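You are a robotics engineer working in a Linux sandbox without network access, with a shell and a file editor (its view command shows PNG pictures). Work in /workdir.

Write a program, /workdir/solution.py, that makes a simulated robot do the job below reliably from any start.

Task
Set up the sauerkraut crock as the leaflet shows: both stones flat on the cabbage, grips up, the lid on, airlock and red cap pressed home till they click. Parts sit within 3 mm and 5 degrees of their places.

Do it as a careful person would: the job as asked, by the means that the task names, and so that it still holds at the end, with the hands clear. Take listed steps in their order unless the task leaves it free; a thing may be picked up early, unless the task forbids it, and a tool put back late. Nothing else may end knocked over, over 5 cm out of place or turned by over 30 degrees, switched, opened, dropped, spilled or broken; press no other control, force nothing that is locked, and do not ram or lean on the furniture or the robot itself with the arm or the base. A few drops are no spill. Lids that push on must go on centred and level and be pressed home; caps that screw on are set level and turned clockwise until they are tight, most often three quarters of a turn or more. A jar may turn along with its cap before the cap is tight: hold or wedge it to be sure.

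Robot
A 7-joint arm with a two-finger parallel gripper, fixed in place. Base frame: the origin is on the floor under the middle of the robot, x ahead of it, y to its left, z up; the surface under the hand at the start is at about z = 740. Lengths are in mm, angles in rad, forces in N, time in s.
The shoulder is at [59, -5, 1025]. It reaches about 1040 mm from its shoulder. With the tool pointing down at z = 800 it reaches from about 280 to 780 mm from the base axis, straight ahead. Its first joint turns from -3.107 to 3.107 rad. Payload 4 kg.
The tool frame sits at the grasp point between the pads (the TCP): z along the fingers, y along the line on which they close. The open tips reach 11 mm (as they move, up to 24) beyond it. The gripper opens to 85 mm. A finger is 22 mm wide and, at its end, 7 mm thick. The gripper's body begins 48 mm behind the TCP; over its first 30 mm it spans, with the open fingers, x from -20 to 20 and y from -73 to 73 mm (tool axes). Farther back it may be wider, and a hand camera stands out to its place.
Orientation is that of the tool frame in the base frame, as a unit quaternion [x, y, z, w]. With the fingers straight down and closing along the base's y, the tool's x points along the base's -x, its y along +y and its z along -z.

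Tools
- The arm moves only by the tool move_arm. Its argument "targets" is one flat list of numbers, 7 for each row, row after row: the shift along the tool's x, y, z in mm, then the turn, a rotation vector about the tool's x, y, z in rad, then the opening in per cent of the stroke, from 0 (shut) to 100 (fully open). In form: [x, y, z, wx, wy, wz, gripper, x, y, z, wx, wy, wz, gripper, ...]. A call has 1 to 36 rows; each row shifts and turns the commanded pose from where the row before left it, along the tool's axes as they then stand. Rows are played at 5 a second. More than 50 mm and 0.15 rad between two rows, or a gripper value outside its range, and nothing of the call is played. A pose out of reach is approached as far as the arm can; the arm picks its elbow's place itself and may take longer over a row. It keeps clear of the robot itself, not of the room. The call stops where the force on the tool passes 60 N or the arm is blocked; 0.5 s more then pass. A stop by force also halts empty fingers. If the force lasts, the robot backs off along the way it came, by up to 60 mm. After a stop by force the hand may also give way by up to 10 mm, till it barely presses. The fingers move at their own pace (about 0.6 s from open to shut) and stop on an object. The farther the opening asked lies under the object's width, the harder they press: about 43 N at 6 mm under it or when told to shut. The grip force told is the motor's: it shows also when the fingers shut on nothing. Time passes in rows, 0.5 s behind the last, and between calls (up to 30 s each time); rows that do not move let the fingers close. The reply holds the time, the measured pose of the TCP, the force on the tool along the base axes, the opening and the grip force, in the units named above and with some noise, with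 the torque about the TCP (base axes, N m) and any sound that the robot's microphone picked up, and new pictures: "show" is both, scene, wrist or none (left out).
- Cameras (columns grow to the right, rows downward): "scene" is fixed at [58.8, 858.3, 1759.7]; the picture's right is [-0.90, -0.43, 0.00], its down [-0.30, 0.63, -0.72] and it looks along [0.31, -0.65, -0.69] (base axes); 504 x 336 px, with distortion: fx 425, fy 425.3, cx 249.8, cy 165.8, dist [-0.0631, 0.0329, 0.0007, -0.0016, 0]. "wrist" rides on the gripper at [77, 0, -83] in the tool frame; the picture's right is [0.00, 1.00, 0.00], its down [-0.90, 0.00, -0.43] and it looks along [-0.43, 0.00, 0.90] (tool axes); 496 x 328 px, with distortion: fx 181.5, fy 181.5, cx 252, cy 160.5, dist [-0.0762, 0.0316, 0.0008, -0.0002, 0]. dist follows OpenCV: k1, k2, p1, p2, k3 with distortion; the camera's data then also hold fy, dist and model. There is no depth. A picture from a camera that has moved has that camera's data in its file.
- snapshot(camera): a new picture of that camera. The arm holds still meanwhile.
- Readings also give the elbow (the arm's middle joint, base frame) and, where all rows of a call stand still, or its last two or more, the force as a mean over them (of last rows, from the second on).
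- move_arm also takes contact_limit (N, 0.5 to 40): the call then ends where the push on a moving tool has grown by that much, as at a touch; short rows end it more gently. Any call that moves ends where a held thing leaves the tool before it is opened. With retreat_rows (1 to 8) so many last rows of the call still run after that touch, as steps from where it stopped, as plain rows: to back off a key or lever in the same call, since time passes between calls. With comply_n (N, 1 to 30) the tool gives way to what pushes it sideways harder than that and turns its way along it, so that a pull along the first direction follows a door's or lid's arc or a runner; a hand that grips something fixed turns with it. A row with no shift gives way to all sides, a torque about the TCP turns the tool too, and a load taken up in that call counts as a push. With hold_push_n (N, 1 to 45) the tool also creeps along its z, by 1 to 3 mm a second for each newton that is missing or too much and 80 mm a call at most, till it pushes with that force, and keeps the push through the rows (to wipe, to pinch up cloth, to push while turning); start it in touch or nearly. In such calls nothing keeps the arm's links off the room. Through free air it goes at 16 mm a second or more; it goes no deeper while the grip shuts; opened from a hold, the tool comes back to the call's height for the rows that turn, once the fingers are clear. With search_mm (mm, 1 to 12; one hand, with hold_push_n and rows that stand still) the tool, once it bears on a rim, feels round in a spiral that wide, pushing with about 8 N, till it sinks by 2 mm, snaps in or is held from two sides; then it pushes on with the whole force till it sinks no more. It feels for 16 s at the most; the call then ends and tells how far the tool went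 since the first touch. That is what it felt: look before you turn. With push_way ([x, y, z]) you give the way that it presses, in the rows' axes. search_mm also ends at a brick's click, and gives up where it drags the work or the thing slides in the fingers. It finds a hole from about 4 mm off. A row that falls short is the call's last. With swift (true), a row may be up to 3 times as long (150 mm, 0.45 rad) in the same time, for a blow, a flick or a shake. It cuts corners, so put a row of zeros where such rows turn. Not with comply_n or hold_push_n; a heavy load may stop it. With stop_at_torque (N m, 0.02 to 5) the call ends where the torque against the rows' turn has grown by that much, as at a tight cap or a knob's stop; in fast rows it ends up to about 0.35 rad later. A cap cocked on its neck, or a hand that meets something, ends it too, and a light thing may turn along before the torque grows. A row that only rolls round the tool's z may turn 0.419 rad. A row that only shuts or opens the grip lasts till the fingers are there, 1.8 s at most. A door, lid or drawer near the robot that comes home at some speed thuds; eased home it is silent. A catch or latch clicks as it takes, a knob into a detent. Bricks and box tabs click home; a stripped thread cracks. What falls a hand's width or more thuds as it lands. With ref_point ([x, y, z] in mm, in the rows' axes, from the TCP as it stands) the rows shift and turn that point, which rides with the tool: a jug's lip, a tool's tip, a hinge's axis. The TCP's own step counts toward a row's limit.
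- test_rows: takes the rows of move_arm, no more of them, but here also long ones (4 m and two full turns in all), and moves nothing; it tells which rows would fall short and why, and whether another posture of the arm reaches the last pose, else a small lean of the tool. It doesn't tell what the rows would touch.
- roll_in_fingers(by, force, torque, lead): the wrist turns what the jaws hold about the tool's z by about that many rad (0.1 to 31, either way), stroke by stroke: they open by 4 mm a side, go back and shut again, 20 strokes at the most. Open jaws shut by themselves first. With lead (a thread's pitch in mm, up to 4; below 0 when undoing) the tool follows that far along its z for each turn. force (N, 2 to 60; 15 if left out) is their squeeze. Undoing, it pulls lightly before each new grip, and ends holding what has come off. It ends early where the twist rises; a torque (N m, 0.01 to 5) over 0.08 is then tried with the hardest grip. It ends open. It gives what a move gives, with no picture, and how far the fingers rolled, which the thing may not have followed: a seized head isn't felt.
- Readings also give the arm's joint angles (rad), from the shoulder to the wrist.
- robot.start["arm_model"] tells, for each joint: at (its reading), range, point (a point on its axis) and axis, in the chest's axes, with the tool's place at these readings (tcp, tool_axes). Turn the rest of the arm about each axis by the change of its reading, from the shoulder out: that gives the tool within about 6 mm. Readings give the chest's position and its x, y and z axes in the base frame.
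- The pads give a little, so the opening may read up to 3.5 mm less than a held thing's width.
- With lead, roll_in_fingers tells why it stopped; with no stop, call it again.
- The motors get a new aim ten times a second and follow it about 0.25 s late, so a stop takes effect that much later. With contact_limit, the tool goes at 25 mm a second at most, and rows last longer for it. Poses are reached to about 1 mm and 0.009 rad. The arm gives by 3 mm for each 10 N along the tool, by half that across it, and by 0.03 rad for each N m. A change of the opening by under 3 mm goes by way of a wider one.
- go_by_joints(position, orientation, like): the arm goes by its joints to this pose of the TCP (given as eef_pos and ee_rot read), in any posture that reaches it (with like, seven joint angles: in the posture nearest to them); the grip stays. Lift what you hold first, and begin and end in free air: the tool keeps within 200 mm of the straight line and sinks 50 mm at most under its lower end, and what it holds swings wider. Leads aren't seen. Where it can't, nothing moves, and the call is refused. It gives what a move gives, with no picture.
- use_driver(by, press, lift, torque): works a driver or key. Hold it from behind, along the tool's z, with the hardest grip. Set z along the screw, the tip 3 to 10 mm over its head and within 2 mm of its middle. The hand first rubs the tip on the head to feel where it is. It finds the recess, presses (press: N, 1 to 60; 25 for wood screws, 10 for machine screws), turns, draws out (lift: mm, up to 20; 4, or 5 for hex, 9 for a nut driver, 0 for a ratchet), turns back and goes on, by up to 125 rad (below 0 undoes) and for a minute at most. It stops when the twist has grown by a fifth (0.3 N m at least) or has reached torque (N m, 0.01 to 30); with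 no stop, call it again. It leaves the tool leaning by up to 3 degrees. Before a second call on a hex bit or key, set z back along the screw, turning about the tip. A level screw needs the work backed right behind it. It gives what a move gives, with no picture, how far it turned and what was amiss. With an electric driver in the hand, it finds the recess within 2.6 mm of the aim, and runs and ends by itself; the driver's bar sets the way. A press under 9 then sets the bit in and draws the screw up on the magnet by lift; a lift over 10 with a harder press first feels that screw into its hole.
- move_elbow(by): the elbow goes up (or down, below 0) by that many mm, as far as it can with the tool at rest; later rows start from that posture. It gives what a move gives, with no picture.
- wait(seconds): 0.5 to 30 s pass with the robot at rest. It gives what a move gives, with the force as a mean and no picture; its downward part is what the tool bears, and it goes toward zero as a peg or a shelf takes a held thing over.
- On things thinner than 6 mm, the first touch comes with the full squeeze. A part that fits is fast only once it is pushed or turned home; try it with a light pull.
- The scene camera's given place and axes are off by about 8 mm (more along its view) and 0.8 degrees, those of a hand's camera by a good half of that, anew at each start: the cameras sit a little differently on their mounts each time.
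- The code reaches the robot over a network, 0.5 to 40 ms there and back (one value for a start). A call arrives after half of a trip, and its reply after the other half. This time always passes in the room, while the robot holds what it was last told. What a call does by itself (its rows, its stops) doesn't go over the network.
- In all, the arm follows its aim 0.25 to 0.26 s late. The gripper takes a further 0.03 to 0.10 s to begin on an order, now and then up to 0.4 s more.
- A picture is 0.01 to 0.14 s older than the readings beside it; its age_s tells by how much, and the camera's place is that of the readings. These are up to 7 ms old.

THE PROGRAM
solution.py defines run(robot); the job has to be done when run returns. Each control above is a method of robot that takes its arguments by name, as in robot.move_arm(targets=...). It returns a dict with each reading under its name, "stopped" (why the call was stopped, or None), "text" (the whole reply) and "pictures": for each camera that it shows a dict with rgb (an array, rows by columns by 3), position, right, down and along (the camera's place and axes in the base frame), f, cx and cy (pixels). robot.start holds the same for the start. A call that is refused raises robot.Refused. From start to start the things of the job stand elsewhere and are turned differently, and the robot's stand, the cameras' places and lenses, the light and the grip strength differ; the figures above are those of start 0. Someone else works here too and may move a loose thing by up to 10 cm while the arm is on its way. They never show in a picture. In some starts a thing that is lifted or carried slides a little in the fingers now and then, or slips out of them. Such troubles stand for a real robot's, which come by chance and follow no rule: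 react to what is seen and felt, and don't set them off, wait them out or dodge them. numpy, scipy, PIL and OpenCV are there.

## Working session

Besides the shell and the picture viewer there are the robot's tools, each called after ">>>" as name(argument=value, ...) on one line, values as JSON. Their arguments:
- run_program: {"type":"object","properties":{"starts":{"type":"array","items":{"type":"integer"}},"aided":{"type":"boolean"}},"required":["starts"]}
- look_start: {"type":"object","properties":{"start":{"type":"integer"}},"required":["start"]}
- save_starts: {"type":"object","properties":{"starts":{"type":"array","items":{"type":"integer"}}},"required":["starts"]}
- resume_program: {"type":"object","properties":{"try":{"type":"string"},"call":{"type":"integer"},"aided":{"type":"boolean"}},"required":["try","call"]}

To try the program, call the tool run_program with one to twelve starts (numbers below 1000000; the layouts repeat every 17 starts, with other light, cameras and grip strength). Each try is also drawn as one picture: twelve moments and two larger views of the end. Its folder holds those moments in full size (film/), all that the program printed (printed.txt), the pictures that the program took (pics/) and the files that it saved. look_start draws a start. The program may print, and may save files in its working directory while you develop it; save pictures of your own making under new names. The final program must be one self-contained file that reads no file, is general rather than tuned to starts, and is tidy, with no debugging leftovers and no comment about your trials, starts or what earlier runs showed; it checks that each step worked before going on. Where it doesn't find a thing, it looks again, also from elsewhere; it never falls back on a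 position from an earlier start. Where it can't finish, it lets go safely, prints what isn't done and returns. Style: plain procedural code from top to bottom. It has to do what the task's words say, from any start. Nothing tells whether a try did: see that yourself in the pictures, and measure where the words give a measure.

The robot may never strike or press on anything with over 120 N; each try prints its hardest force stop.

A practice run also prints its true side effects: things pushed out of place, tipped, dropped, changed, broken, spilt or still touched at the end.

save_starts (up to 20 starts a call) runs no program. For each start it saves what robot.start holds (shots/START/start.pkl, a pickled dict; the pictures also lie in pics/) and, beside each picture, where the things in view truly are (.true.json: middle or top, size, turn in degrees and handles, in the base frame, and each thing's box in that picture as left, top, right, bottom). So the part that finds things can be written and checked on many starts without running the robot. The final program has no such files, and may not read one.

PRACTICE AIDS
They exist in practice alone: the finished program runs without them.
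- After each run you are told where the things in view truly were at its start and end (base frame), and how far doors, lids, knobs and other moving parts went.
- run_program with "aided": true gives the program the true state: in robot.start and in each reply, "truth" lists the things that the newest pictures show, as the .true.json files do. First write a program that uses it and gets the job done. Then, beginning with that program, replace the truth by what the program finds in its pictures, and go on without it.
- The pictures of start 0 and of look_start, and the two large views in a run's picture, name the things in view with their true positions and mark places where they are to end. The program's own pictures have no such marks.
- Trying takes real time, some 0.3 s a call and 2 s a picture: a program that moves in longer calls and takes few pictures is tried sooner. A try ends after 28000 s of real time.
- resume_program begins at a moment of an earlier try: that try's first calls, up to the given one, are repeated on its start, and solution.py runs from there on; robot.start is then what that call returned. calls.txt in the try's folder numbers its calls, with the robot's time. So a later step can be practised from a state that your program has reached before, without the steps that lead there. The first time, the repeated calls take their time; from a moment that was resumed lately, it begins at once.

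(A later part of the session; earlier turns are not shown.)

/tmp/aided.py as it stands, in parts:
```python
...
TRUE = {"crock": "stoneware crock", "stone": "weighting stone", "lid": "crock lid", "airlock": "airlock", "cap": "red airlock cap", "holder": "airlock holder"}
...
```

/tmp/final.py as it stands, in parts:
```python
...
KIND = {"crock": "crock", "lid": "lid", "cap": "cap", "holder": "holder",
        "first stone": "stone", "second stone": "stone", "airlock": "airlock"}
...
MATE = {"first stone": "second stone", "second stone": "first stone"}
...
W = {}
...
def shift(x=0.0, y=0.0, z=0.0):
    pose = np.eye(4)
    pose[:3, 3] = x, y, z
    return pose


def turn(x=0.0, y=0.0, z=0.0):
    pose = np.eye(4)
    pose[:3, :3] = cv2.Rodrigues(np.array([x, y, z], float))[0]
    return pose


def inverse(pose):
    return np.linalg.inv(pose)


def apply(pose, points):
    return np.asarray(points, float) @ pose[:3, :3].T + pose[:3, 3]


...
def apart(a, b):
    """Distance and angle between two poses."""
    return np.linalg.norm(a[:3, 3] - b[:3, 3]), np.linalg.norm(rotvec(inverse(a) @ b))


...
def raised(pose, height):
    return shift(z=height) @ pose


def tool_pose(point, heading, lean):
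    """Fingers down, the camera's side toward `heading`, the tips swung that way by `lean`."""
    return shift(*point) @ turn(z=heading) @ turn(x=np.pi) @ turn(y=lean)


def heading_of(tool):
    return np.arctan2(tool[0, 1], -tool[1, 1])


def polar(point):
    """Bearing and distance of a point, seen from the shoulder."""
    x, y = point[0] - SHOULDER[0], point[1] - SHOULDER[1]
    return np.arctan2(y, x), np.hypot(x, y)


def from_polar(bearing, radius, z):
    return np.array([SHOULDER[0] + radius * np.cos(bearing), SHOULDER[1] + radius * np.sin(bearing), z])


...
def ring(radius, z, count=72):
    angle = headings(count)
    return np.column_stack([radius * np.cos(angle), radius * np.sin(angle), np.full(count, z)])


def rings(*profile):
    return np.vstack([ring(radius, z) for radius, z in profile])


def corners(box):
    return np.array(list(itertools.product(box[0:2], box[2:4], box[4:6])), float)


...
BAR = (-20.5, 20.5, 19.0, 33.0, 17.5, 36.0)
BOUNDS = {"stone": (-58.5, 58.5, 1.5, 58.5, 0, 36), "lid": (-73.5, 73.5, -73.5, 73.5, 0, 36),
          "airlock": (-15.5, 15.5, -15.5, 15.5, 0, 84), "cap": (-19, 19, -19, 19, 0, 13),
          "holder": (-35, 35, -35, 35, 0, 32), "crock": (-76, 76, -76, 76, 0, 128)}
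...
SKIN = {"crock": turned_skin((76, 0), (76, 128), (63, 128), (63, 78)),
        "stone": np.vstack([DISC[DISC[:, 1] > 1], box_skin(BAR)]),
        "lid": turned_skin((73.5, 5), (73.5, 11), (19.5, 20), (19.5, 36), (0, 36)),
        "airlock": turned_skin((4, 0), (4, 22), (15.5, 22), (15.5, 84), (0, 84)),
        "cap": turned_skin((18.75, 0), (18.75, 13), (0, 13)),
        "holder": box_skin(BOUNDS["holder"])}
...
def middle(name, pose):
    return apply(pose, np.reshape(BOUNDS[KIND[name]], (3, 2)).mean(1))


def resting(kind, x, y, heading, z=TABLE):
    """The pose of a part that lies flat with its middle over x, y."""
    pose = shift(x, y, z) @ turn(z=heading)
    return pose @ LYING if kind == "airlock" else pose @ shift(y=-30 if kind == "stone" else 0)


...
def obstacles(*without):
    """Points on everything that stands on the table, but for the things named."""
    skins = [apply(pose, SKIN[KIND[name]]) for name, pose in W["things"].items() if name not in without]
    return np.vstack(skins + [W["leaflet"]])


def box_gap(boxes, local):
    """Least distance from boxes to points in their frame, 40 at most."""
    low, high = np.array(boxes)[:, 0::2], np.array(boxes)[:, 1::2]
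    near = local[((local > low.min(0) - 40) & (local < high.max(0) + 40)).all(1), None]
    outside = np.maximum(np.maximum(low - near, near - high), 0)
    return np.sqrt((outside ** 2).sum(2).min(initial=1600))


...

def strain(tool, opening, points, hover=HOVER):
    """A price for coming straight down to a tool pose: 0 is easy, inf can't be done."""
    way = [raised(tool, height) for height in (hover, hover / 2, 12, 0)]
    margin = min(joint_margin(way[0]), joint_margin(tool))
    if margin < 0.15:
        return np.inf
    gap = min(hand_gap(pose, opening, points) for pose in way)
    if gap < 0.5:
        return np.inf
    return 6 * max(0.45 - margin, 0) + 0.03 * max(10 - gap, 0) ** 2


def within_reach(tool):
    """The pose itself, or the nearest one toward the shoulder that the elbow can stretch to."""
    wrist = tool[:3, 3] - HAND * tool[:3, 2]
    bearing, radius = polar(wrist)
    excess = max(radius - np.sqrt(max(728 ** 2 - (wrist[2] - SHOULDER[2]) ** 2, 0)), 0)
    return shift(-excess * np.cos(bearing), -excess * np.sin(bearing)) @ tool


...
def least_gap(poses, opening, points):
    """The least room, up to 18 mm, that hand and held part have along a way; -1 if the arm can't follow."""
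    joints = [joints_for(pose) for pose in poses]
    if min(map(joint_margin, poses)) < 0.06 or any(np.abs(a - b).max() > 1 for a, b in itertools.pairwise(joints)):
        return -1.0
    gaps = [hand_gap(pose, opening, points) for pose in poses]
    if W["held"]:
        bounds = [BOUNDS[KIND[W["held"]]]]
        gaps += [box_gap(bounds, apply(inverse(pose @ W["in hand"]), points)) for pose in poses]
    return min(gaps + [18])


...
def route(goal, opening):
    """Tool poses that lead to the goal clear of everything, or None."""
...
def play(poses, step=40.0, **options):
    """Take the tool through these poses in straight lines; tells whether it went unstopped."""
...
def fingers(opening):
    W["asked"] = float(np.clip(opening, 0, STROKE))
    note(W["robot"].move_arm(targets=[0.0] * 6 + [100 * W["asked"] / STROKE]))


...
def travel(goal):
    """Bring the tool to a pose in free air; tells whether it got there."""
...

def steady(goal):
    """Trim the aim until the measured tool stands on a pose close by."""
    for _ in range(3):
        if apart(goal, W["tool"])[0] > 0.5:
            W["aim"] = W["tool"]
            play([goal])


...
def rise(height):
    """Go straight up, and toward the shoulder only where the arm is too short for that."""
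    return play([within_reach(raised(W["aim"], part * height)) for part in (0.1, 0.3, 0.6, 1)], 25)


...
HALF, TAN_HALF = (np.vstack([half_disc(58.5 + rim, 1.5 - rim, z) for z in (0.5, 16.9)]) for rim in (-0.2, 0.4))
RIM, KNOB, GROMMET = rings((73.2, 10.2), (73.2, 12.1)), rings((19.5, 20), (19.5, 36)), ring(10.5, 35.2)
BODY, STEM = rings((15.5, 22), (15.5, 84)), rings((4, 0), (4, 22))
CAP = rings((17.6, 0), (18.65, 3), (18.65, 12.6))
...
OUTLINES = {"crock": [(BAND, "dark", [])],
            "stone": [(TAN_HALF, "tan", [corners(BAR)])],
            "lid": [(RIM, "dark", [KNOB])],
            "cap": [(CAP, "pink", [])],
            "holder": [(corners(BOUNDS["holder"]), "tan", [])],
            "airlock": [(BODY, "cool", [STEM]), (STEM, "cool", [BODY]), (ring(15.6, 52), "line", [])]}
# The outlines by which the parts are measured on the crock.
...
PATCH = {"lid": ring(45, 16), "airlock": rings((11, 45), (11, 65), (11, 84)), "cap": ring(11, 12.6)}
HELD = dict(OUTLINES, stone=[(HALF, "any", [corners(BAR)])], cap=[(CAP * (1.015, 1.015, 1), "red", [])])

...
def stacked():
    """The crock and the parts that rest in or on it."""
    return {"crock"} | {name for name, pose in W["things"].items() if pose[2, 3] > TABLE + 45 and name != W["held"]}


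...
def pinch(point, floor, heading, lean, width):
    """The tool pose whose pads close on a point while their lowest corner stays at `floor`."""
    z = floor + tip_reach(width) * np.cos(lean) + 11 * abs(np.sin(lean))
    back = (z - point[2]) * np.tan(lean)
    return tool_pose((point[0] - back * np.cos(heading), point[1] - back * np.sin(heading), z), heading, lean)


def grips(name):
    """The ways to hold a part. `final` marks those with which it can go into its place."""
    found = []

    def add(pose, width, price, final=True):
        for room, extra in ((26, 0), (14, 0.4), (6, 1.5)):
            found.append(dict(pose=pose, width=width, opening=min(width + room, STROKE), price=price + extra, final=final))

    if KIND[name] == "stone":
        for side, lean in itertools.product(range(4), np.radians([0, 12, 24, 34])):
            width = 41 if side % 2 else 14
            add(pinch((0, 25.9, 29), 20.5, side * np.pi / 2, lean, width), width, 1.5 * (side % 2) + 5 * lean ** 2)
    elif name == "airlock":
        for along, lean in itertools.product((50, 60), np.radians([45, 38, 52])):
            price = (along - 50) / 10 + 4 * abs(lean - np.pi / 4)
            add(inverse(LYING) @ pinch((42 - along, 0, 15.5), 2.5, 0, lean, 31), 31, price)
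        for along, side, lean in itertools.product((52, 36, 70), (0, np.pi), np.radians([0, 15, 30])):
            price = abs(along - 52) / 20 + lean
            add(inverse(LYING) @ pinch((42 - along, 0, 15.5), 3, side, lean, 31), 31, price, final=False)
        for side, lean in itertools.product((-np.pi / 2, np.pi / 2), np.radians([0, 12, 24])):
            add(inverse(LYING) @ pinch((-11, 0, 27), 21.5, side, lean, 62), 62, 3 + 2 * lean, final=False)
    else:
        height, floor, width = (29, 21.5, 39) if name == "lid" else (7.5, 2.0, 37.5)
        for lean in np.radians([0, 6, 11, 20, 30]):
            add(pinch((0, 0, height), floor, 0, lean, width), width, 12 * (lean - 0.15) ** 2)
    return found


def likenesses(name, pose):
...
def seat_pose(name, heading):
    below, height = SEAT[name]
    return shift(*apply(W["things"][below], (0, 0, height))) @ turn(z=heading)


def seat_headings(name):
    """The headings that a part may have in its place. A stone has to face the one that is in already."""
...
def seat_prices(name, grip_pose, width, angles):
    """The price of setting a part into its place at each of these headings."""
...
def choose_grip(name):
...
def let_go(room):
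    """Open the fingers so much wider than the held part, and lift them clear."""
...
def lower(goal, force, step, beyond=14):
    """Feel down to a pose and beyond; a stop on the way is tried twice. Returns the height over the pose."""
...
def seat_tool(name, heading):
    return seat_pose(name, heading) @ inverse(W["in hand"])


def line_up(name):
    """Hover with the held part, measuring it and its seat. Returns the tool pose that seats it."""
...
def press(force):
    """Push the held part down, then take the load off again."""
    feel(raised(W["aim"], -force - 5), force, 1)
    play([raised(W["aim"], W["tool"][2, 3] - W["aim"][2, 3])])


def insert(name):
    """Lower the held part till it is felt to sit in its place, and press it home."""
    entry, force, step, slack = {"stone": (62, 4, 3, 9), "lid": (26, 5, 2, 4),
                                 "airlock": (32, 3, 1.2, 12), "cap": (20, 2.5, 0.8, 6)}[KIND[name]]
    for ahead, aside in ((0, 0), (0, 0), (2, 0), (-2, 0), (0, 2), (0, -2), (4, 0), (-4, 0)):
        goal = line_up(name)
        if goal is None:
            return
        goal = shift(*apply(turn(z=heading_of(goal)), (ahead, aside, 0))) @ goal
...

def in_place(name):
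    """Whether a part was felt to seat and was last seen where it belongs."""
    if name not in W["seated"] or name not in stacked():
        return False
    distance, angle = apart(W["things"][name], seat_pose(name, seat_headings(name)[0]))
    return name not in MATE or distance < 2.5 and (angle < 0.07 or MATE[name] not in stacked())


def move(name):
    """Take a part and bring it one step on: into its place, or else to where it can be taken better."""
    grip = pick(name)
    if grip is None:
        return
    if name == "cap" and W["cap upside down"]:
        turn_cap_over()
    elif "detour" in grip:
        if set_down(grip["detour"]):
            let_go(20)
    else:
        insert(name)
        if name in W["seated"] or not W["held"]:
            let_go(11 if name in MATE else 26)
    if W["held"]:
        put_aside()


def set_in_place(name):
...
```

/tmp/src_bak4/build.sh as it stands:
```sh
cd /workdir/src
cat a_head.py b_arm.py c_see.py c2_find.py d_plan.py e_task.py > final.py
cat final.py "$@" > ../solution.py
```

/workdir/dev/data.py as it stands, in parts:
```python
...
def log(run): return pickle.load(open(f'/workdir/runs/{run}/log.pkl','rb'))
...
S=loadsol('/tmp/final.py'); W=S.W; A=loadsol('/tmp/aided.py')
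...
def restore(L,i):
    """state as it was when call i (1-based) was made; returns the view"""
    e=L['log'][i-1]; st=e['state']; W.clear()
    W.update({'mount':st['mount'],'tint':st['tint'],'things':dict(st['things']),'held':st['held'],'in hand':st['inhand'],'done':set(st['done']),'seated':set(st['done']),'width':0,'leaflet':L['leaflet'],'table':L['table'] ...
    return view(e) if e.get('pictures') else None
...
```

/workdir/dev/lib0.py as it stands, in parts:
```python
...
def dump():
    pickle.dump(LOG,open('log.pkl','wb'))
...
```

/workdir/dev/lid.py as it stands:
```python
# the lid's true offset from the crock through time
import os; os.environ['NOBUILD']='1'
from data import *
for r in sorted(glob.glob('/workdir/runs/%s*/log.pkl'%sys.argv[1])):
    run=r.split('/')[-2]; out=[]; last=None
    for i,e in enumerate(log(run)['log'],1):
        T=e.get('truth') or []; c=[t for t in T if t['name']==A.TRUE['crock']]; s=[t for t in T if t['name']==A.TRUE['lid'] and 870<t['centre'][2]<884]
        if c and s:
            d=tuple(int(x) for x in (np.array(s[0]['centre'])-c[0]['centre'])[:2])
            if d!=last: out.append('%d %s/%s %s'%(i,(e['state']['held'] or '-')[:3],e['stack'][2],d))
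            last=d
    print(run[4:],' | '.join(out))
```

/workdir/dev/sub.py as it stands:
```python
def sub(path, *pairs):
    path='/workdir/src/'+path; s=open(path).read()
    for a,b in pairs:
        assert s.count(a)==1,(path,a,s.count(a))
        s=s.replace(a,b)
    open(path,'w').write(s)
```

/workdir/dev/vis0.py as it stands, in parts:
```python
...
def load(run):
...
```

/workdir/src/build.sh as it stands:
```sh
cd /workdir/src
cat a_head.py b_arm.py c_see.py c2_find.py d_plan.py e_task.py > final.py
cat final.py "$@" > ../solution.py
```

```bash
cd /workdir/dev; python3 - <<'EOF'
from sub import sub
sub('c2_find.py',
('''            "airlock": [(BODY, "cool", [STEM]), (STEM, "cool", [BODY]), (ring(15.6, 52), "line", [])]}''',
 '''            "airlock": [(BODY, "cool", [STEM]), (STEM, "cool", [BODY]), (MARK, "line", [])]}'''),
('''BODY, STEM = rings((15.5, 22), (15.5, 84)), rings((4, 0), (4, 22))''','''BODY, STEM, MARK = rings((15.5, 22), (15.5, 84)), rings((4, 0), (4, 22)), ring(15.6, 52)'''),
('''HELD = dict(OUTLINES, stone=[(HALF, "any", [corners(BAR)])], cap=[(CAP * (1.015, 1.015, 1), "red", [])])''',
'''# The outlines by which they are measured between the fingers.
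HELD = {"stone": [(HALF, "any", [corners(BAR)])],
        "lid": OUTLINES["lid"],
        "airlock": [(BODY, "cool", [STEM]), (BODY, "any", [STEM]), (STEM, "any", [BODY])] + 2 * [(MARK, "line", [])],
        "cap": [(CAP * (1.015, 1.015, 1), "red", [])]}'''))
sub('b_arm.py',
('''def steady(goal):
    """Trim the aim until the measured tool stands on a pose close by."""
    for _ in range(3):
        if apart(goal, W["tool"])[0] > 0.5:
            W["aim"] = W["tool"]
            play([goal])
''','''def beside(goal):
    """Whether the measured tool stands beside a pose, and not right over it."""
    return np.linalg.norm((goal - W["tool"])[:2, 3]) > 0.8


def trim(goal):
    """Move by what the measured tool lacks to a pose close by."""
    W["aim"] = W["tool"]
    play([raised(W["tool"], goal[2, 3] - W["tool"][2, 3]), goal])
'''))
s=open('/workdir/src/e_task.py').read()
a=s.index('def insert(name):'); b=s.index('def in_place(name):')
s=s[:a]+'''def bed_in(name, goal):
    """Finish seating a part that touches near its place: a stone is set true, the others are pressed home."""
    if name in MATE:
        for _ in range(5):
            if W["held"] and beside(goal):
                trim(raised(goal, W["tool"][2, 3] + 3 - goal[2, 3]))
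                lower(goal, 4, 2)
    else:
        for force in (10,) if name == "lid" else (12, 20, 30):
            if W["held"] and name not in W["seated"]:
                press(force)
    # The airlock and the cap count as seated only by their click.
    if W["held"] and name not in ("airlock", "cap"):
        W["seated"].add(name)


def insert(name):
    """Lower the held part till it is felt to sit in its place, feeling round where it stops high."""
    entry, force, step, slack = {"stone": (62, 4, 3, 9), "lid": (26, 5, 2, 4),
                                 "airlock": (32, 3, 1.2, 12), "cap": (20, 2.5, 0.8, 6)}[KIND[name]]
    for ahead, aside in ((0, 0), (0, 0), (2, 0), (-2, 0), (0, 2), (0, -2), (4, 0), (-4, 0)):
        goal = line_up(name)
        if goal is None:
            return
        goal = shift(*apply(turn(z=heading_of(goal)), (ahead, aside, 0))) @ goal
        berth = goal @ W["in hand"] @ shift(y=2 * (MATE.get(name) in stacked())) @ inverse(W["in hand"])
        if not W["held"] or not travel(raised(berth, entry)):
            return
        for _ in range(2):
            if beside(berth):
                trim(raised(berth, entry))
        height = lower(berth, force, step)
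        print(name[:3], "stop %.1f" % height, end="; ")
        if -12.5 < height < slack:
            bed_in(name, goal)
        if name in W["seated"] or not W["held"]:
            return
        rise(entry)


'''+s[b:]
open('/workdir/src/e_task.py','w').write(s)
sub('e_task.py',
('''            let_go(11 if name in MATE else 26)
''','''            let_go(11 if name in MATE else 26)
        if name in W["seated"]:
            (x, y, _), (cos, sin, _) = W["things"][name][:3, 3], W["things"][name][:3, 0]
            W["things"][name] = shift(x, y, seat_pose(name, 0)[2, 3]) @ turn(z=np.arctan2(sin, cos))
'''))
EOF
sh ../src/build.sh shim_log.py shim_check.py; cp ../src/final.py /tmp/final.py
cat > mc.py <<'EOF'
# planner Monte Carlo: each part displaced by up to 110 mm at a random heading
import os; os.environ['NOBUILD']='1'
from data import *
from scipy.spatial import ConvexHull
RUNS={}
for r in sorted(glob.glob('/workdir/runs/02[023]_*/log.pkl')):
    run=r.split('/')[-2]; RUNS[int(run[9:])%17]=run
def plan(n):
    for hop in range(3):
        g=S.choose_grip(n)
        if g is None: return 'nogrip%d'%hop
        W['things'][n]=g['like']; tool=g['like']@g['pose']; b,r=S.polar(tool[:3,3])
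        W['aim']=S.within_reach(S.tool_pose(S.from_polar(b,np.clip(r-28,330,720),960+90*(n in('cap','airlock'))),b,min(.5,(np.clip(r-28,330,720)-245)/310))); W['held']=None
        if S.route(S.raised(tool,70),g['opening']) is None: return 'noroute in'
        W['aim']=S.raised(tool,70); W['held']=n; W['in hand']=S.inverse(g['pose']); W['width']=g['width']
        if 'detour' in g:
            ok=S.route(S.raised(g['detour']@g['pose'],45),g['width']) is not None; W['held']=None
            if not ok: return 'noroute detour'
            W['things'][n]=g['detour']; continue
        back,height={"stone": (35, 80), "lid": (65, 60), "airlock": (0, 45), "cap": (35, 35)}[S.KIND[n]]
        an=S.seat_headings(n); h=an[np.argmin(S.seat_prices(n,g['pose'],g['width'],an))]; goal=S.seat_tool(n,h); way=S.heading_of(goal)
        ok=S.route(S.within_reach(S.shift(-back*np.cos(way),-back*np.sin(way),height)@goal),g['width']) is not None; W['held']=None
        return 'ok%d'%hop if ok else 'noroute seat'
    return 'loop'
def one(lay):
    run=RUNS[lay]; L=log(run); i=[k for k,e in enumerate(L['log'],1) if 'survey' not in e['stack']][0]; restore(L,i)
    T0=dict(W['things']); W['work area']=ConvexHull([S.middle(n,p)[:2] for n,p in T0.items()]).equations
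    rng=np.random.default_rng(lay+int(sys.argv[1])); out=[]
    for n in S.SEAT:
        k=0
        while k<int(sys.argv[2])*(1+(n in('airlock','cap'))):
            c=S.middle(n,T0[n]); a=rng.uniform(0,6.3); d=rng.uniform(20,110); x,y=c[:2]+d*np.array([np.cos(a),np.sin(a)])
            p=S.resting(S.KIND[n],x,y,rng.uniform(0,6.3)); P=S.apply(p,S.SKIN[S.KIND[n]]); O=S.obstacles(n); O=O[O[:,2]<P[:,2].max()+3]
            from scipy.spatial import cKDTree
            gap=cKDTree(O[:,:2]).query(P[:,:2])[0].min()
            inside=any(np.hypot(*(S.middle(m,q)[:2]-(x,y)))<{'crock':76,'lid':73,'holder':35}.get(m,0) for m,q in W['things'].items() if m!=n and q[2,3]<760)
            if gap<3 or inside or (W['table']@(x,y,1)).max()>-15: continue
            k+=1; W['things'][n]=p; r=plan(n); out.append((lay,n,r,round(gap),int(S.polar((x,y))[1]),p))
        W['held']=None; W['things'][n]=T0[n]; W['things'][n]=S.seat_pose(n,S.seat_headings(n)[0])
    return out
if __name__=='__main__':
    from multiprocessing import Pool
    import collections
    R=sum(Pool(2).map(one,sorted(RUNS),1),[]); pickle.dump(R,open('/tmp/mc.pkl','wb'))
    for n in S.SEAT: print(n,dict(collections.Counter(r[2] for r in R if r[1]==n)))
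    print([r[:5] for r in R if not r[2].startswith('ok')])
EOF
time OMP_NUM_THREADS=1 OPENBLAS_NUM_THREADS=1 python3 mc.py 0 4
```

```text
first stone {'ok0': 67, 'ok1': 1}
second stone {'ok0': 68}
lid {'ok0': 65, 'noroute seat': 3}
airlock {'ok0': 72, 'ok1': 63, 'nogrip0': 1}
cap {'ok0': 129, 'nogrip0': 7}
[(2, 'cap', 'nogrip0', 11, 538), (3, 'cap', 'nogrip0', 9, 724), (5, 'lid', 'noroute seat', 11, 686), (5, 'cap', 'nogrip0', 26, 730), (8, 'cap', 'nogrip0', 41, 802), (8, 'cap', 'nogrip0', 13, 783), (8, 'cap', 'nogrip0', 50, 815), (10, 'lid', 'noroute seat', 8, 616), (10, 'lid', 'noroute seat', 14, 622), (14, 'airlock', 'nogrip0', 149, 849), (16, 'cap', 'nogrip0', 25, 865)]
real	4m18.402s
user	8m7.432s
sys	0m9.219s
```

```bash
cd /workdir/dev; cat > moved.py <<'EOF'
# things that moved while not held, and what the hand was going for
import os; os.environ['NOBUILD']='1'
from data import *
for r in sorted(glob.glob('/workdir/runs/0[12][0-9]_*/log.pkl')):
    run=r.split('/')[-2]
    if run[:3]<'018' or run[:3] in('021','024'): continue
    last={}; out=[]; held=set()
    for i,e in enumerate(log(run)['log'],1):
        if e['state']['held']: held.add(A.TRUE[S.KIND[e['state']['held']]])
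        for t in e.get('truth') or []:
            n=t['name']; c=np.array(t['centre'])
            if n=='weighting stone' or n=='leaflet': continue
            if n in last and n not in held and np.linalg.norm(c-last[n])>5: out.append((i,n,round(np.linalg.norm(c-last[n])),e['stack'][2]))
            last[n]=c
    if out: print(run,out)
EOF
python3 moved.py
```

```text
(no output)
```

```bash
cd /workdir/dev; python3 - <<'EOF'
from sub import sub
sub('b_arm.py',
('''        bounds = [BOUNDS[KIND[W["held"]]]]
        gaps += [box_gap(bounds, apply(inverse(pose @ W["in hand"]), points)) for pose in poses]
''','''        gaps += [part_gap(W["held"], pose @ W["in hand"], points) for pose in poses]
'''),
('''def strain(''','''def part_gap(name, pose, points):
    """Least distance to points from a part, which lies both within its box and within its cylinder."""
    local, bounds = apply(inverse(pose), points), BOUNDS[KIND[name]]
    radial = np.column_stack([np.hypot(*local.T[:2]), np.full(len(local), bounds[3]), local[:, 2]])
    return max(box_gap([bounds], local), box_gap([bounds], radial))


def strain('''))
sub('d_plan.py',
('''        for lean in np.radians([0, 6, 11, 20, 30]):
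            add(pinch((0, 0, height), floor, 0, lean, width), width, 12 * (lean - 0.15) ** 2)
''','''        for lean in np.radians([0, 6, 11, 20, 30]):
            add(pinch((0, 0, height), floor, 0, lean, width), width, 12 * (lean - 0.15) ** 2)
        for lean in np.radians([-24, -12, 40, 48]):
            add(pinch((0, 0, height), floor, 0, lean, width), width, 12 * (lean - 0.15) ** 2, final=False)
'''),
('''(0, np.pi), np.radians([0, 15, 30])):
            price = abs(along - 52) / 20 + lean
''','''(0, np.pi), np.radians([0, 15, 30, 45, -15])):
            price = abs(along - 52) / 20 + abs(lean)
'''))
EOF
sh ../src/build.sh shim_log.py shim_check.py; cp ../src/final.py /tmp/final.py
cat > mc2.py <<'EOF'
import sys; sys.argv=['',0,0]
from mc import *
import time
for lay,n,r,gap,rad,p in pickle.load(open('/tmp/mc.pkl','rb')):
    if r.startswith('ok'): continue
    run=RUNS[lay]; L=log(run); i=[k for k,e in enumerate(L['log'],1) if 'survey' not in e['stack']][0]; restore(L,i)
    W['work area']=ConvexHull([S.middle(m,q)[:2] for m,q in W['things'].items()]).equations
    for m in S.SEAT:
        if m==n: break
        W['things'][m]=S.seat_pose(m,S.seat_headings(m)[0])
    W['things'][n]=p; c=S.middle(n,p); t=time.time(); g=S.choose_grip(n)
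    near={m:round(np.linalg.norm(S.apply(q,S.SKIN[S.KIND[m]])[:,:2]-c[:2],axis=1).min()) for m,q in W['things'].items() if m in('crock','holder')}
    near['leaf']=round(np.linalg.norm(W['leaflet'][:,:2]-c[:2],axis=1).min(initial=999))
    print(lay,n,r,gap,rad,near,'->',g and 'lean %.0f'%np.degrees(np.arcsin((g['like']@g['pose'])[2,0])),plan(n),'%.0fs'%(time.time()-t))
EOF
python3 mc2.py
```

```text
2 cap nogrip0 11 538 {'crock': 29, 'holder': 339, 'leaf': 269} -> lean 40 ok1 60s
3 cap nogrip0 9 724 {'crock': 28, 'holder': 393, 'leaf': 98} -> None nogrip0 12s
5 lid noroute seat 11 686 {'crock': 84, 'holder': 246, 'leaf': 122} -> lean 11 ok0 3s
5 cap nogrip0 26 730 {'crock': 45, 'holder': 367, 'leaf': 84} -> None nogrip0 9s
8 cap nogrip0 41 802 {'crock': 59, 'holder': 307, 'leaf': 109} -> None nogrip0 4s
8 cap nogrip0 13 783 {'crock': 32, 'holder': 263, 'leaf': 124} -> None nogrip0 5s
8 cap nogrip0 50 815 {'crock': 69, 'holder': 309, 'leaf': 96} -> None nogrip0 3s
10 lid noroute seat 8 616 {'crock': 81, 'holder': 197, 'leaf': 136} -> lean 6 ok0 5s
10 lid noroute seat 14 622 {'crock': 87, 'holder': 193, 'leaf': 131} -> lean 11 ok0 5s
14 airlock nogrip0 149 849 {'crock': 446, 'holder': 164, 'leaf': 281} -> None nogrip0 0s
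16 cap nogrip0 25 865 {'crock': 358, 'holder': 429, 'leaf': 4} -> None nogrip0 1s
```

```bash
cd /workdir/dev; python3 - <<'EOF'
from sub import sub
sub('d_plan.py',('''(-np.pi / 2, np.pi / 2), np.radians([0, 12, 24]))''','''(-np.pi / 2, np.pi / 2), np.radians([0, 12, 24, 36]))'''))
EOF
sh ../src/build.sh shim_log.py shim_check.py; cp ../src/final.py /tmp/final.py; python3 -c "
import ast;ast.parse(open('/workdir/solution.py').read())"
```

```text
(no output)
```

>>> run_program(starts=[78,79,80,81,82,83,84,85,86,87,88,89], aided=true)

```text
start 78: the program ran to its end; ended at 271 s after 130 calls; force stops 0; side effects: none; picture: runs/025_start78/film.png
truly, at the start (base frame, mm): stoneware crock middle [608.0, 65.0, 804.0], turned 87.0 degrees; weighting stone middle [482.0, 240.0, 758.0], turned -165.0 degrees; weighting stone middle [693.0, -189.0, 758.0], turned 14.0 degrees; crock lid middle [676.0, 251.0, 758.0], turned 11.0 degrees; airlock middle [505.0, 527.0, 756.0], turned -83.0 degrees; red airlock cap middle [521.0, -82.0, 746.0], turned -76.0 degrees
truly, at the end (base frame, mm): stoneware crock middle [608.0, 65.0, 804.0], turned 87.0 degrees; crock lid middle [608.0, 64.0, 879.0], turned -3.0 degrees; airlock middle [608.0, 64.0, 917.0], turned -173.0 degrees; red airlock cap middle [608.0, 64.0, 956.0], turned -1.0 degrees
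fir stop -0.8; sec stop 7.9; lid stop -0.2; air stop 1.3; cap stop 0.8; The crock is set up.
END done ['airlock', 'cap', 'first stone', 'lid', 'second stone'] t 271.4 calls 130 pics 29 cpu 20

start 79: the program ran to its end; ended at 408 s after 206 calls; force stops 0; side effects: none; picture: runs/025_start79/film.png
truly, at the start (base frame, mm): stoneware crock middle [560.0, 288.0, 804.0], turned -129.0 degrees; weighting stone middle [338.0, 409.0, 758.0], turned -118.0 degrees; weighting stone middle [723.0, 433.0, 758.0], turned 109.0 degrees; crock lid middle [467.0, 593.0, 758.0], turned 52.0 degrees; airlock middle [226.0, 686.0, 756.0], turned 108.0 degrees; red airlock cap middle [578.0, 466.0, 746.0], turned 148.0 degrees
truly, at the end (base frame, mm): stoneware crock middle [560.0, 288.0, 804.0], turned -129.0 degrees; crock lid middle [560.0, 290.0, 879.0], turned 22.0 degrees; airlock middle [560.0, 290.0, 917.0], turned -143.0 degrees; red airlock cap middle [560.0, 290.0, 956.0], turned 133.0 degrees; airlock holder middle [286.0, 633.0, 756.0], turned -45.0 degrees
fir stop 0.6;   see 43 first stone False moved 1 err [0.7 0.  0. ] dbg 0.69 0.00
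  see 46 first stone False moved 1 err [-0.2  0.4  0. ] dbg 0.72 0.00
  see 52 second stone True moved 11 err [-1.4  8.1  0. ] dbg 0.67 0.65
sec stop 0.2; lid stop -0.0;   hand 140 airlock [-1.3 -0.1 -1.9] tilt 0
  hand 143 airlock [-0.8  0.5 -1.8] tilt 6
air stop 23.4;   hand 151 airlock [-0.7 -0.4 -1.7] tilt 6
air stop 23.4; air stop 23.6; air stop 4.8; cap stop 0.6; The crock is set up.
END done ['airlock', 'cap', 'first stone', 'lid', 'second stone'] t 408.5 calls 206 pics 41 cpu 28

start 80: the program ran to its end; ended at 331 s after 155 calls; force stops 0; side effects: none; picture: runs/025_start80/film.png
truly, at the start (base frame, mm): stoneware crock middle [538.0, 418.0, 804.0], turned 152.0 degrees; weighting stone middle [367.0, 493.0, 758.0], turned -149.0 degrees; weighting stone middle [609.0, 243.0, 758.0], turned -129.0 degrees; crock lid middle [511.0, 678.0, 758.0], turned -42.0 degrees; airlock middle [234.0, 488.0, 756.0], turned 34.0 degrees; red airlock cap middle [710.0, 373.0, 746.0], turned -73.0 degrees; airlock holder middle [228.0, 592.0, 756.0], turned -50.0 degrees
truly, at the end (base frame, mm): stoneware crock middle [538.0, 418.0, 804.0], turned 152.0 degrees; crock lid middle [538.0, 418.0, 879.0], turned -57.0 degrees; airlock middle [538.0, 418.0, 917.0], turned 73.0 degrees; red airlock cap middle [538.0, 418.0, 956.0], turned -59.0 degrees
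fir stop 0.3; sec stop -0.1;   see 59 first stone False moved 0 err [-1.1 -0.4  0. ] dbg 0.58 0.00
  see 61 first stone False moved 1 err [-0.3  0.   0. ] dbg 0.58 0.00
lid stop 0.2;   ! 101 212.4 ['play', 'travel', 'overlook', 'search'] [] stopped in row 1: the held thing left the tool; the commanded pose is now the measured one [242.6 474.3 837.6] 0.0
  see 106 airlock True moved 58 err [ 0.   0.2 -0.5] dbg 0.53 0.92
air stop 1.3; cap stop 0.7; The crock is set up.
END done ['airlock', 'cap', 'first stone', 'lid', 'second stone'] t 331.4 calls 155 pics 34 cpu 22

start 81: the program ran to its end; ended at 57 s after 63 calls; force stops 0; side effects: none; picture: runs/025_start81/film.png
truly, at the start (base frame, mm): stoneware crock middle [186.0, 613.0, 804.0], turned -174.0 degrees; weighting stone middle [80.0, 398.0, 758.0], turned 51.0 degrees; weighting stone middle [365.0, 495.0, 758.0], turned 162.0 degrees; crock lid middle [-66.0, 709.0, 758.0], turned -81.0 degrees; airlock middle [68.0, 540.0, 756.0], turned 1.0 degrees; red airlock cap middle [395.0, 746.0, 746.0], turned 6.0 degrees
truly, at the end (base frame, mm): stoneware crock middle [186.0, 613.0, 804.0], turned -174.0 degrees; weighting stone middle [80.0, 398.0, 758.0], turned 51.0 degrees; weighting stone middle [365.0, 495.0, 758.0], turned 162.0 degrees; crock lid middle [-66.0, 709.0, 758.0], turned -81.0 degrees; airlock middle [68.0, 540.0, 756.0], turned 1.0 degrees; red airlock cap middle [395.0, 746.0, 746.0], turned 6.0 degrees
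 row 1 (row 1: the arm would meet the robot's body; short by 13.0 mm and 0.087 rad)"] None [ -14.5  378.4 1094.5] 85.3
  ! 37 41.9 ['play', 'rise', 'travel', 'overlook'] ["out of reach, approached as far as the arm can: row 4 (row 4: the arm would meet the robot's body; short by 4.0 mm and 0.0 rad)"] None [ -14.5  378.4 1094.5] 85.3
  ! 39 44.0 ['play', 'travel', 'overlook', 'look_round'] ["out of reach, approached as far as the arm can: row 1 (row 1: the arm would meet the robot's body; short by 14.0 mm and 0.087 rad)"] None [ -14.5  378.4 1094.5] 85.3
  ! 41 46.4 ['play', 'rise', 'travel', 'overlook'] ["out of reach, approached as far as the arm can: row 3 (row 3: the arm would meet the robot's body; short by 3.0 mm and 0.0 rad)"] None [ -14.6  377.4 1095.5] 85.3
  ! 43 48.4 ['play', 'travel', 'overlook', 'look_round'] ["out of reach, approached as far as the arm can: row 1 (row 1: the arm would meet the robot's body; short by 13.0 mm and 0.087 rad)"] None [ -14.5  377.4 1095.4] 85.3
  ! 45 50.8 ['play', 'rise', 'travel', 'overlook'] ["out of reach, approached as far as the arm can: row 3 (row 3: the arm would meet the robot's body; short by 3.0 mm and 0.0 rad)"] None [ -14.5  377.4 1095.4] 85.3
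  ! 47 52.8 ['play', 'travel', 'overlook', 'look_round'] ["out of reach, approached as far as the arm can: row 1 (row 1: the arm would meet the robot's body; short by 14.0 mm and 0.087 rad)"] None [ -14.5  377.4 1095.4] 85.3
  ! 49 55.3 ['play', 'rise', 'travel', 'overlook'] ["out of reach, approached as far as the arm can: row 4 (row 4: the arm would meet the robot's body; short by 4.0 mm and 0.0 rad)"] None [ -14.5  377.4 1095.4] 85.3
solution.py:618: RuntimeWarning: Mean of empty slice.
  light = np.sort([view["light"] for view in views], 0)[-2:].mean(0)
  ret = ret.dtype.type(ret / rcount)
Traceback (most recent call last):
  File "solution.py", line 1483, in run
    _run(proxy)
    ~~~~^^^^^^^
  File "solution.py", line 1447, in run
    survey()
    ~~~~~~^^
  File "solution.py", line 1166, in survey
    calibrate(views)
    ~~~~~~~~~^^^^^^^
  File "solution.py", line 619, in calibrate
    clean = dict(views[0], tool=np.eye(4), dark=-light, hidden=np.zeros(light.shape, bool))
                 ~~~~~^^^
IndexError: list index out of range

END done [] t 56.6 calls 50 pics 0 cpu 1

start 82: the program ran to its end; ended at 320 s after 156 calls; force stops 0; side effects: none; picture: runs/025_start82/film.png
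truly, at the start (base frame, mm): stoneware crock middle [625.0, -84.0, 804.0], turned 99.0 degrees; weighting stone middle [574.0, 115.0, 758.0], turned 2.0 degrees; weighting stone middle [493.0, -309.0, 758.0], turned 98.0 degrees; crock lid middle [743.0, 193.0, 758.0], turned -90.0 degrees; airlock middle [725.0, 364.0, 756.0], turned 97.0 degrees; red airlock cap middle [744.0, 70.0, 746.0], turned -109.0 degrees; airlock holder middle [615.0, 329.0, 756.0], turned -86.0 degrees
truly, at the end (base frame, mm): stoneware crock middle [625.0, -84.0, 804.0], turned 99.0 degrees; crock lid middle [624.0, -84.0, 879.0], turned -122.0 degrees; airlock middle [624.0, -84.0, 917.0], turned -171.0 degrees; red airlock cap middle [624.0, -84.0, 956.0], turned -122.0 degrees
  see 21 first stone False moved 0 err [-84.6  44.3   0. ] dbg 0.02 0.00
  see 23 first stone True moved 95 err [-0.4  0.3  0. ] dbg 0.84 0.91
fir stop 0.0; sec stop 0.3; lid stop 0.6; air stop 1.2; cap stop 0.6; The crock is set up.
END done ['airlock', 'cap', 'first stone', 'lid', 'second stone'] t 320.2 calls 156 pics 36 cpu 25

start 83: the program ran to its end; ended at 319 s after 165 calls; force stops 0; side effects: none; picture: runs/025_start83/film.png
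truly, at the start (base frame, mm): stoneware crock middle [521.0, 307.0, 804.0], turned -42.0 degrees; weighting stone middle [411.0, 509.0, 758.0], turned 131.0 degrees; weighting stone middle [701.0, 194.0, 758.0], turned -12.0 degrees; crock lid middle [557.0, 574.0, 758.0], turned -36.0 degrees; airlock middle [298.0, 462.0, 756.0], turned -62.0 degrees; red airlock cap middle [733.0, 328.0, 746.0], turned -153.0 degrees
truly, at the end (base frame, mm): stoneware crock middle [521.0, 307.0, 804.0], turned -42.0 degrees; crock lid middle [519.0, 307.0, 879.0], turned -50.0 degrees; airlock middle [519.0, 307.0, 917.0], turned 44.0 degrees; red airlock cap middle [519.0, 307.0, 956.0], turned -153.0 degrees; airlock holder middle [322.0, 598.0, 756.0], turned -45.0 degrees
fir stop 0.2; sec stop 0.4; lid stop 0.3; air stop 1.5; cap stop 0.5; The crock is set up.
END done ['airlock', 'cap', 'first stone', 'lid', 'second stone'] t 318.8 calls 165 pics 29 cpu 18

start 84: the program ran to its end; ended at 297 s after 139 calls; force stops 0; side effects: none; picture: runs/025_start84/film.png
truly, at the start (base frame, mm): stoneware crock middle [473.0, -172.0, 804.0], turned 72.0 degrees; weighting stone middle [664.0, -190.0, 758.0], turned -72.0 degrees; weighting stone middle [643.0, -420.0, 758.0], turned 132.0 degrees; crock lid middle [698.0, 54.0, 758.0], turned -93.0 degrees; airlock middle [664.0, 211.0, 756.0], turned -4.0 degrees; red airlock cap middle [815.0, -166.0, 746.0], turned 45.0 degrees; airlock holder middle [600.0, 195.0, 756.0], turned -90.0 degrees
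truly, at the end (base frame, mm): stoneware crock middle [473.0, -172.0, 804.0], turned 72.0 degrees; crock lid middle [472.0, -171.0, 879.0], turned -124.0 degrees; airlock middle [472.0, -171.0, 917.0], turned -14.0 degrees; red airlock cap middle [472.0, -171.0, 956.0], turned 45.0 degrees
fir stop 0.2; sec stop 0.1; lid stop -0.2; air stop 0.2; cap stop 1.1; The crock is set up.
END done ['airlock', 'cap', 'first stone', 'lid', 'second stone'] t 297.2 calls 139 pics 33 cpu 21

start 85: the program ran to its end; ended at 320 s after 155 calls; force stops 0; side effects: none; picture: runs/025_start85/film.png
truly, at the start (base frame, mm): stoneware crock middle [408.0, -87.0, 804.0], turned -78.0 degrees; weighting stone middle [527.0, 129.0, 758.0], turned -166.0 degrees; weighting stone middle [584.0, -80.0, 758.0], turned 14.0 degrees; crock lid middle [696.0, 79.0, 758.0], turned -97.0 degrees; airlock middle [507.0, 333.0, 756.0], turned 151.0 degrees; red airlock cap middle [715.0, -89.0, 746.0], turned 89.0 degrees; airlock holder middle [440.0, 295.0, 756.0], turned -87.0 degrees
truly, at the end (base frame, mm): stoneware crock middle [408.0, -87.0, 804.0], turned -78.0 degrees; crock lid middle [406.0, -86.0, 879.0], turned -123.0 degrees; airlock middle [406.0, -86.0, 917.0], turned -7.0 degrees; red airlock cap middle [406.0, -86.0, 956.0], turned 89.0 degrees; airlock holder middle [440.0, 295.0, 756.0], turned -87.0 degrees
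fir stop 0.6; sec stop 7.9;   see 70 lid False moved 0 err [70.6 51.   0. ] dbg 0.01 0.00
  see 72 lid True moved 87 err [-0.2 -0.   0. ] dbg 0.57 0.78
lid stop 0.0; air stop 1.4; cap stop 1.2; The crock is set up.
END done ['airlock', 'cap', 'first stone', 'lid', 'second stone'] t 320.3 calls 155 pics 36 cpu 25

start 86: the program ran to its end; ended at 348 s after 174 calls; force stops 0; side effects: none; picture: runs/025_start86/film.png
truly, at the start (base frame, mm): stoneware crock middle [626.0, -247.0, 804.0], turned -70.0 degrees; weighting stone middle [740.0, 200.0, 758.0], turned -76.0 degrees; weighting stone middle [624.0, -418.0, 758.0], turned -37.0 degrees; crock lid middle [602.0, -1.0, 758.0], turned -135.0 degrees; airlock middle [434.0, 17.0, 756.0], turned 124.0 degrees; red airlock cap middle [402.0, -220.0, 746.0], turned -87.0 degrees
truly, at the end (base frame, mm): stoneware crock middle [626.0, -247.0, 804.0], turned -70.0 degrees; crock lid middle [625.0, -246.0, 879.0], turned -166.0 degrees; airlock middle [625.0, -246.0, 917.0], turned -6.0 degrees; red airlock cap middle [625.0, -246.0, 956.0], turned -177.0 degrees; leaflet middle [857.0, -248.0, 873.0], turned -85.0 degrees
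  hand 32 first stone [ 0.9 -0.5  1.5] tilt 0
fir stop -0.9; sec stop 0.1; lid stop 0.3; air stop 1.7; cap stop 0.9; The crock is set up.
END done ['airlock', 'cap', 'first stone', 'lid', 'second stone'] t 347.9 calls 174 pics 33 cpu 22

start 87: the program ran to its end; ended at 434 s after 203 calls; force stops 0; side effects: none; picture: runs/025_start87/film.png
truly, at the start (base frame, mm): stoneware crock middle [703.0, -37.0, 804.0], turned 89.0 degrees; weighting stone middle [519.0, 150.0, 758.0], turned 43.0 degrees; weighting stone middle [718.0, -196.0, 758.0], turned 68.0 degrees; crock lid middle [735.0, 206.0, 758.0], turned -90.0 degrees; airlock middle [517.0, 386.0, 756.0], turned 27.0 degrees; red airlock cap middle [583.0, -87.0, 746.0], turned 25.0 degrees
truly, at the end (base frame, mm): stoneware crock middle [703.0, -37.0, 804.0], turned 89.0 degrees; crock lid middle [701.0, -37.0, 879.0], turned -106.0 degrees; airlock middle [701.0, -37.0, 917.0], turned -93.0 degrees; red airlock cap middle [701.0, -37.0, 956.0], turned -19.0 degrees; airlock holder middle [600.0, 345.0, 756.0], turned -90.0 degrees
fir stop 3.7; sec stop 0.4; lid stop -0.0;   ! 118 240.6 ['play', 'travel', 'hover', 'line_up'] ['heard: thud, thud'] stopped in row 36: the held thing left the tool; the commanded pose is now the measured one [638.4 199.7 980.9] 0.3
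  see 123 airlock False moved 0 err [258.5   3.7  -0.5] dbg 0.09 0.00
  see 126 airlock False moved 0 err [258.5   3.7  -0.5] dbg 0.07 0.00
  see 129 airlock False moved 0 err [258.5   3.7  -0.5] dbg 0.09 0.00
  see 143 airlock True moved 258 err [ 0.9  0.1 -0.5] dbg 0.49 0.80
air stop 0.5; cap stop 1.4; The crock is set up.
END done ['airlock', 'cap', 'first stone', 'lid', 'second stone'] t 434.2 calls 203 pics 48 cpu 35

start 88: the program ran to its end; ended at 301 s after 145 calls; force stops 0; side effects: none; picture: runs/025_start88/film.png
truly, at the start (base frame, mm): stoneware crock middle [656.0, -176.0, 804.0], turned 5.0 degrees; weighting stone middle [488.0, -35.0, 758.0], turned 6.0 degrees; weighting stone middle [413.0, -288.0, 758.0], turned -158.0 degrees; crock lid middle [694.0, 41.0, 758.0], turned -104.0 degrees; airlock middle [532.0, 84.0, 756.0], turned -105.0 degrees; red airlock cap middle [730.0, -312.0, 746.0], turned 79.0 degrees
truly, at the end (base frame, mm): stoneware crock middle [656.0, -176.0, 804.0], turned 5.0 degrees; crock lid middle [655.0, -175.0, 879.0], turned -123.0 degrees; airlock middle [655.0, -175.0, 917.0], turned 149.0 degrees; red airlock cap middle [655.0, -175.0, 956.0], turned 93.0 degrees
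fir stop -0.1; sec stop -0.0;   see 68 lid False moved 0 err [-34.4  78.9   0. ] dbg 0.02 0.00
  see 70 lid True moved 86 err [0.4 0.6 0. ] dbg 0.71 0.78
lid stop 0.2; air stop 0.4; cap stop 1.2; The crock is set up.
END done ['airlock', 'cap', 'first stone', 'lid', 'second stone'] t 300.7 calls 145 pics 36 cpu 25

start 89: the program ran to its end; ended at 339 s after 171 calls; force stops 0; side effects: none; picture: runs/025_start89/film.png
truly, at the start (base frame, mm): stoneware crock middle [662.0, -17.0, 804.0], turned 83.0 degrees; weighting stone middle [408.0, 182.0, 758.0], turned 16.0 degrees; weighting stone middle [515.0, -207.0, 758.0], turned -97.0 degrees; crock lid middle [734.0, 319.0, 758.0], turned 92.0 degrees; airlock middle [562.0, 152.0, 756.0], turned -49.0 degrees; red airlock cap middle [466.0, -32.0, 746.0], turned -95.0 degrees
truly, at the end (base frame, mm): stoneware crock middle [662.0, -17.0, 804.0], turned 83.0 degrees; crock lid middle [663.0, -17.0, 879.0], turned 63.0 degrees; airlock middle [663.0, -17.0, 917.0], turned 163.0 degrees; red airlock cap middle [663.0, -17.0, 956.0], turned 175.0 degrees; leaflet middle [920.0, -43.0, 873.0], turned -101.0 degrees
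fir stop 0.7; sec stop 0.7; lid stop 0.2; air stop 0.9; cap stop 0.8; The crock is set up.
END done ['airlock', 'cap', 'first stone', 'lid', 'second stone'] t 338.9 calls 171 pics 33 cpu 23
```

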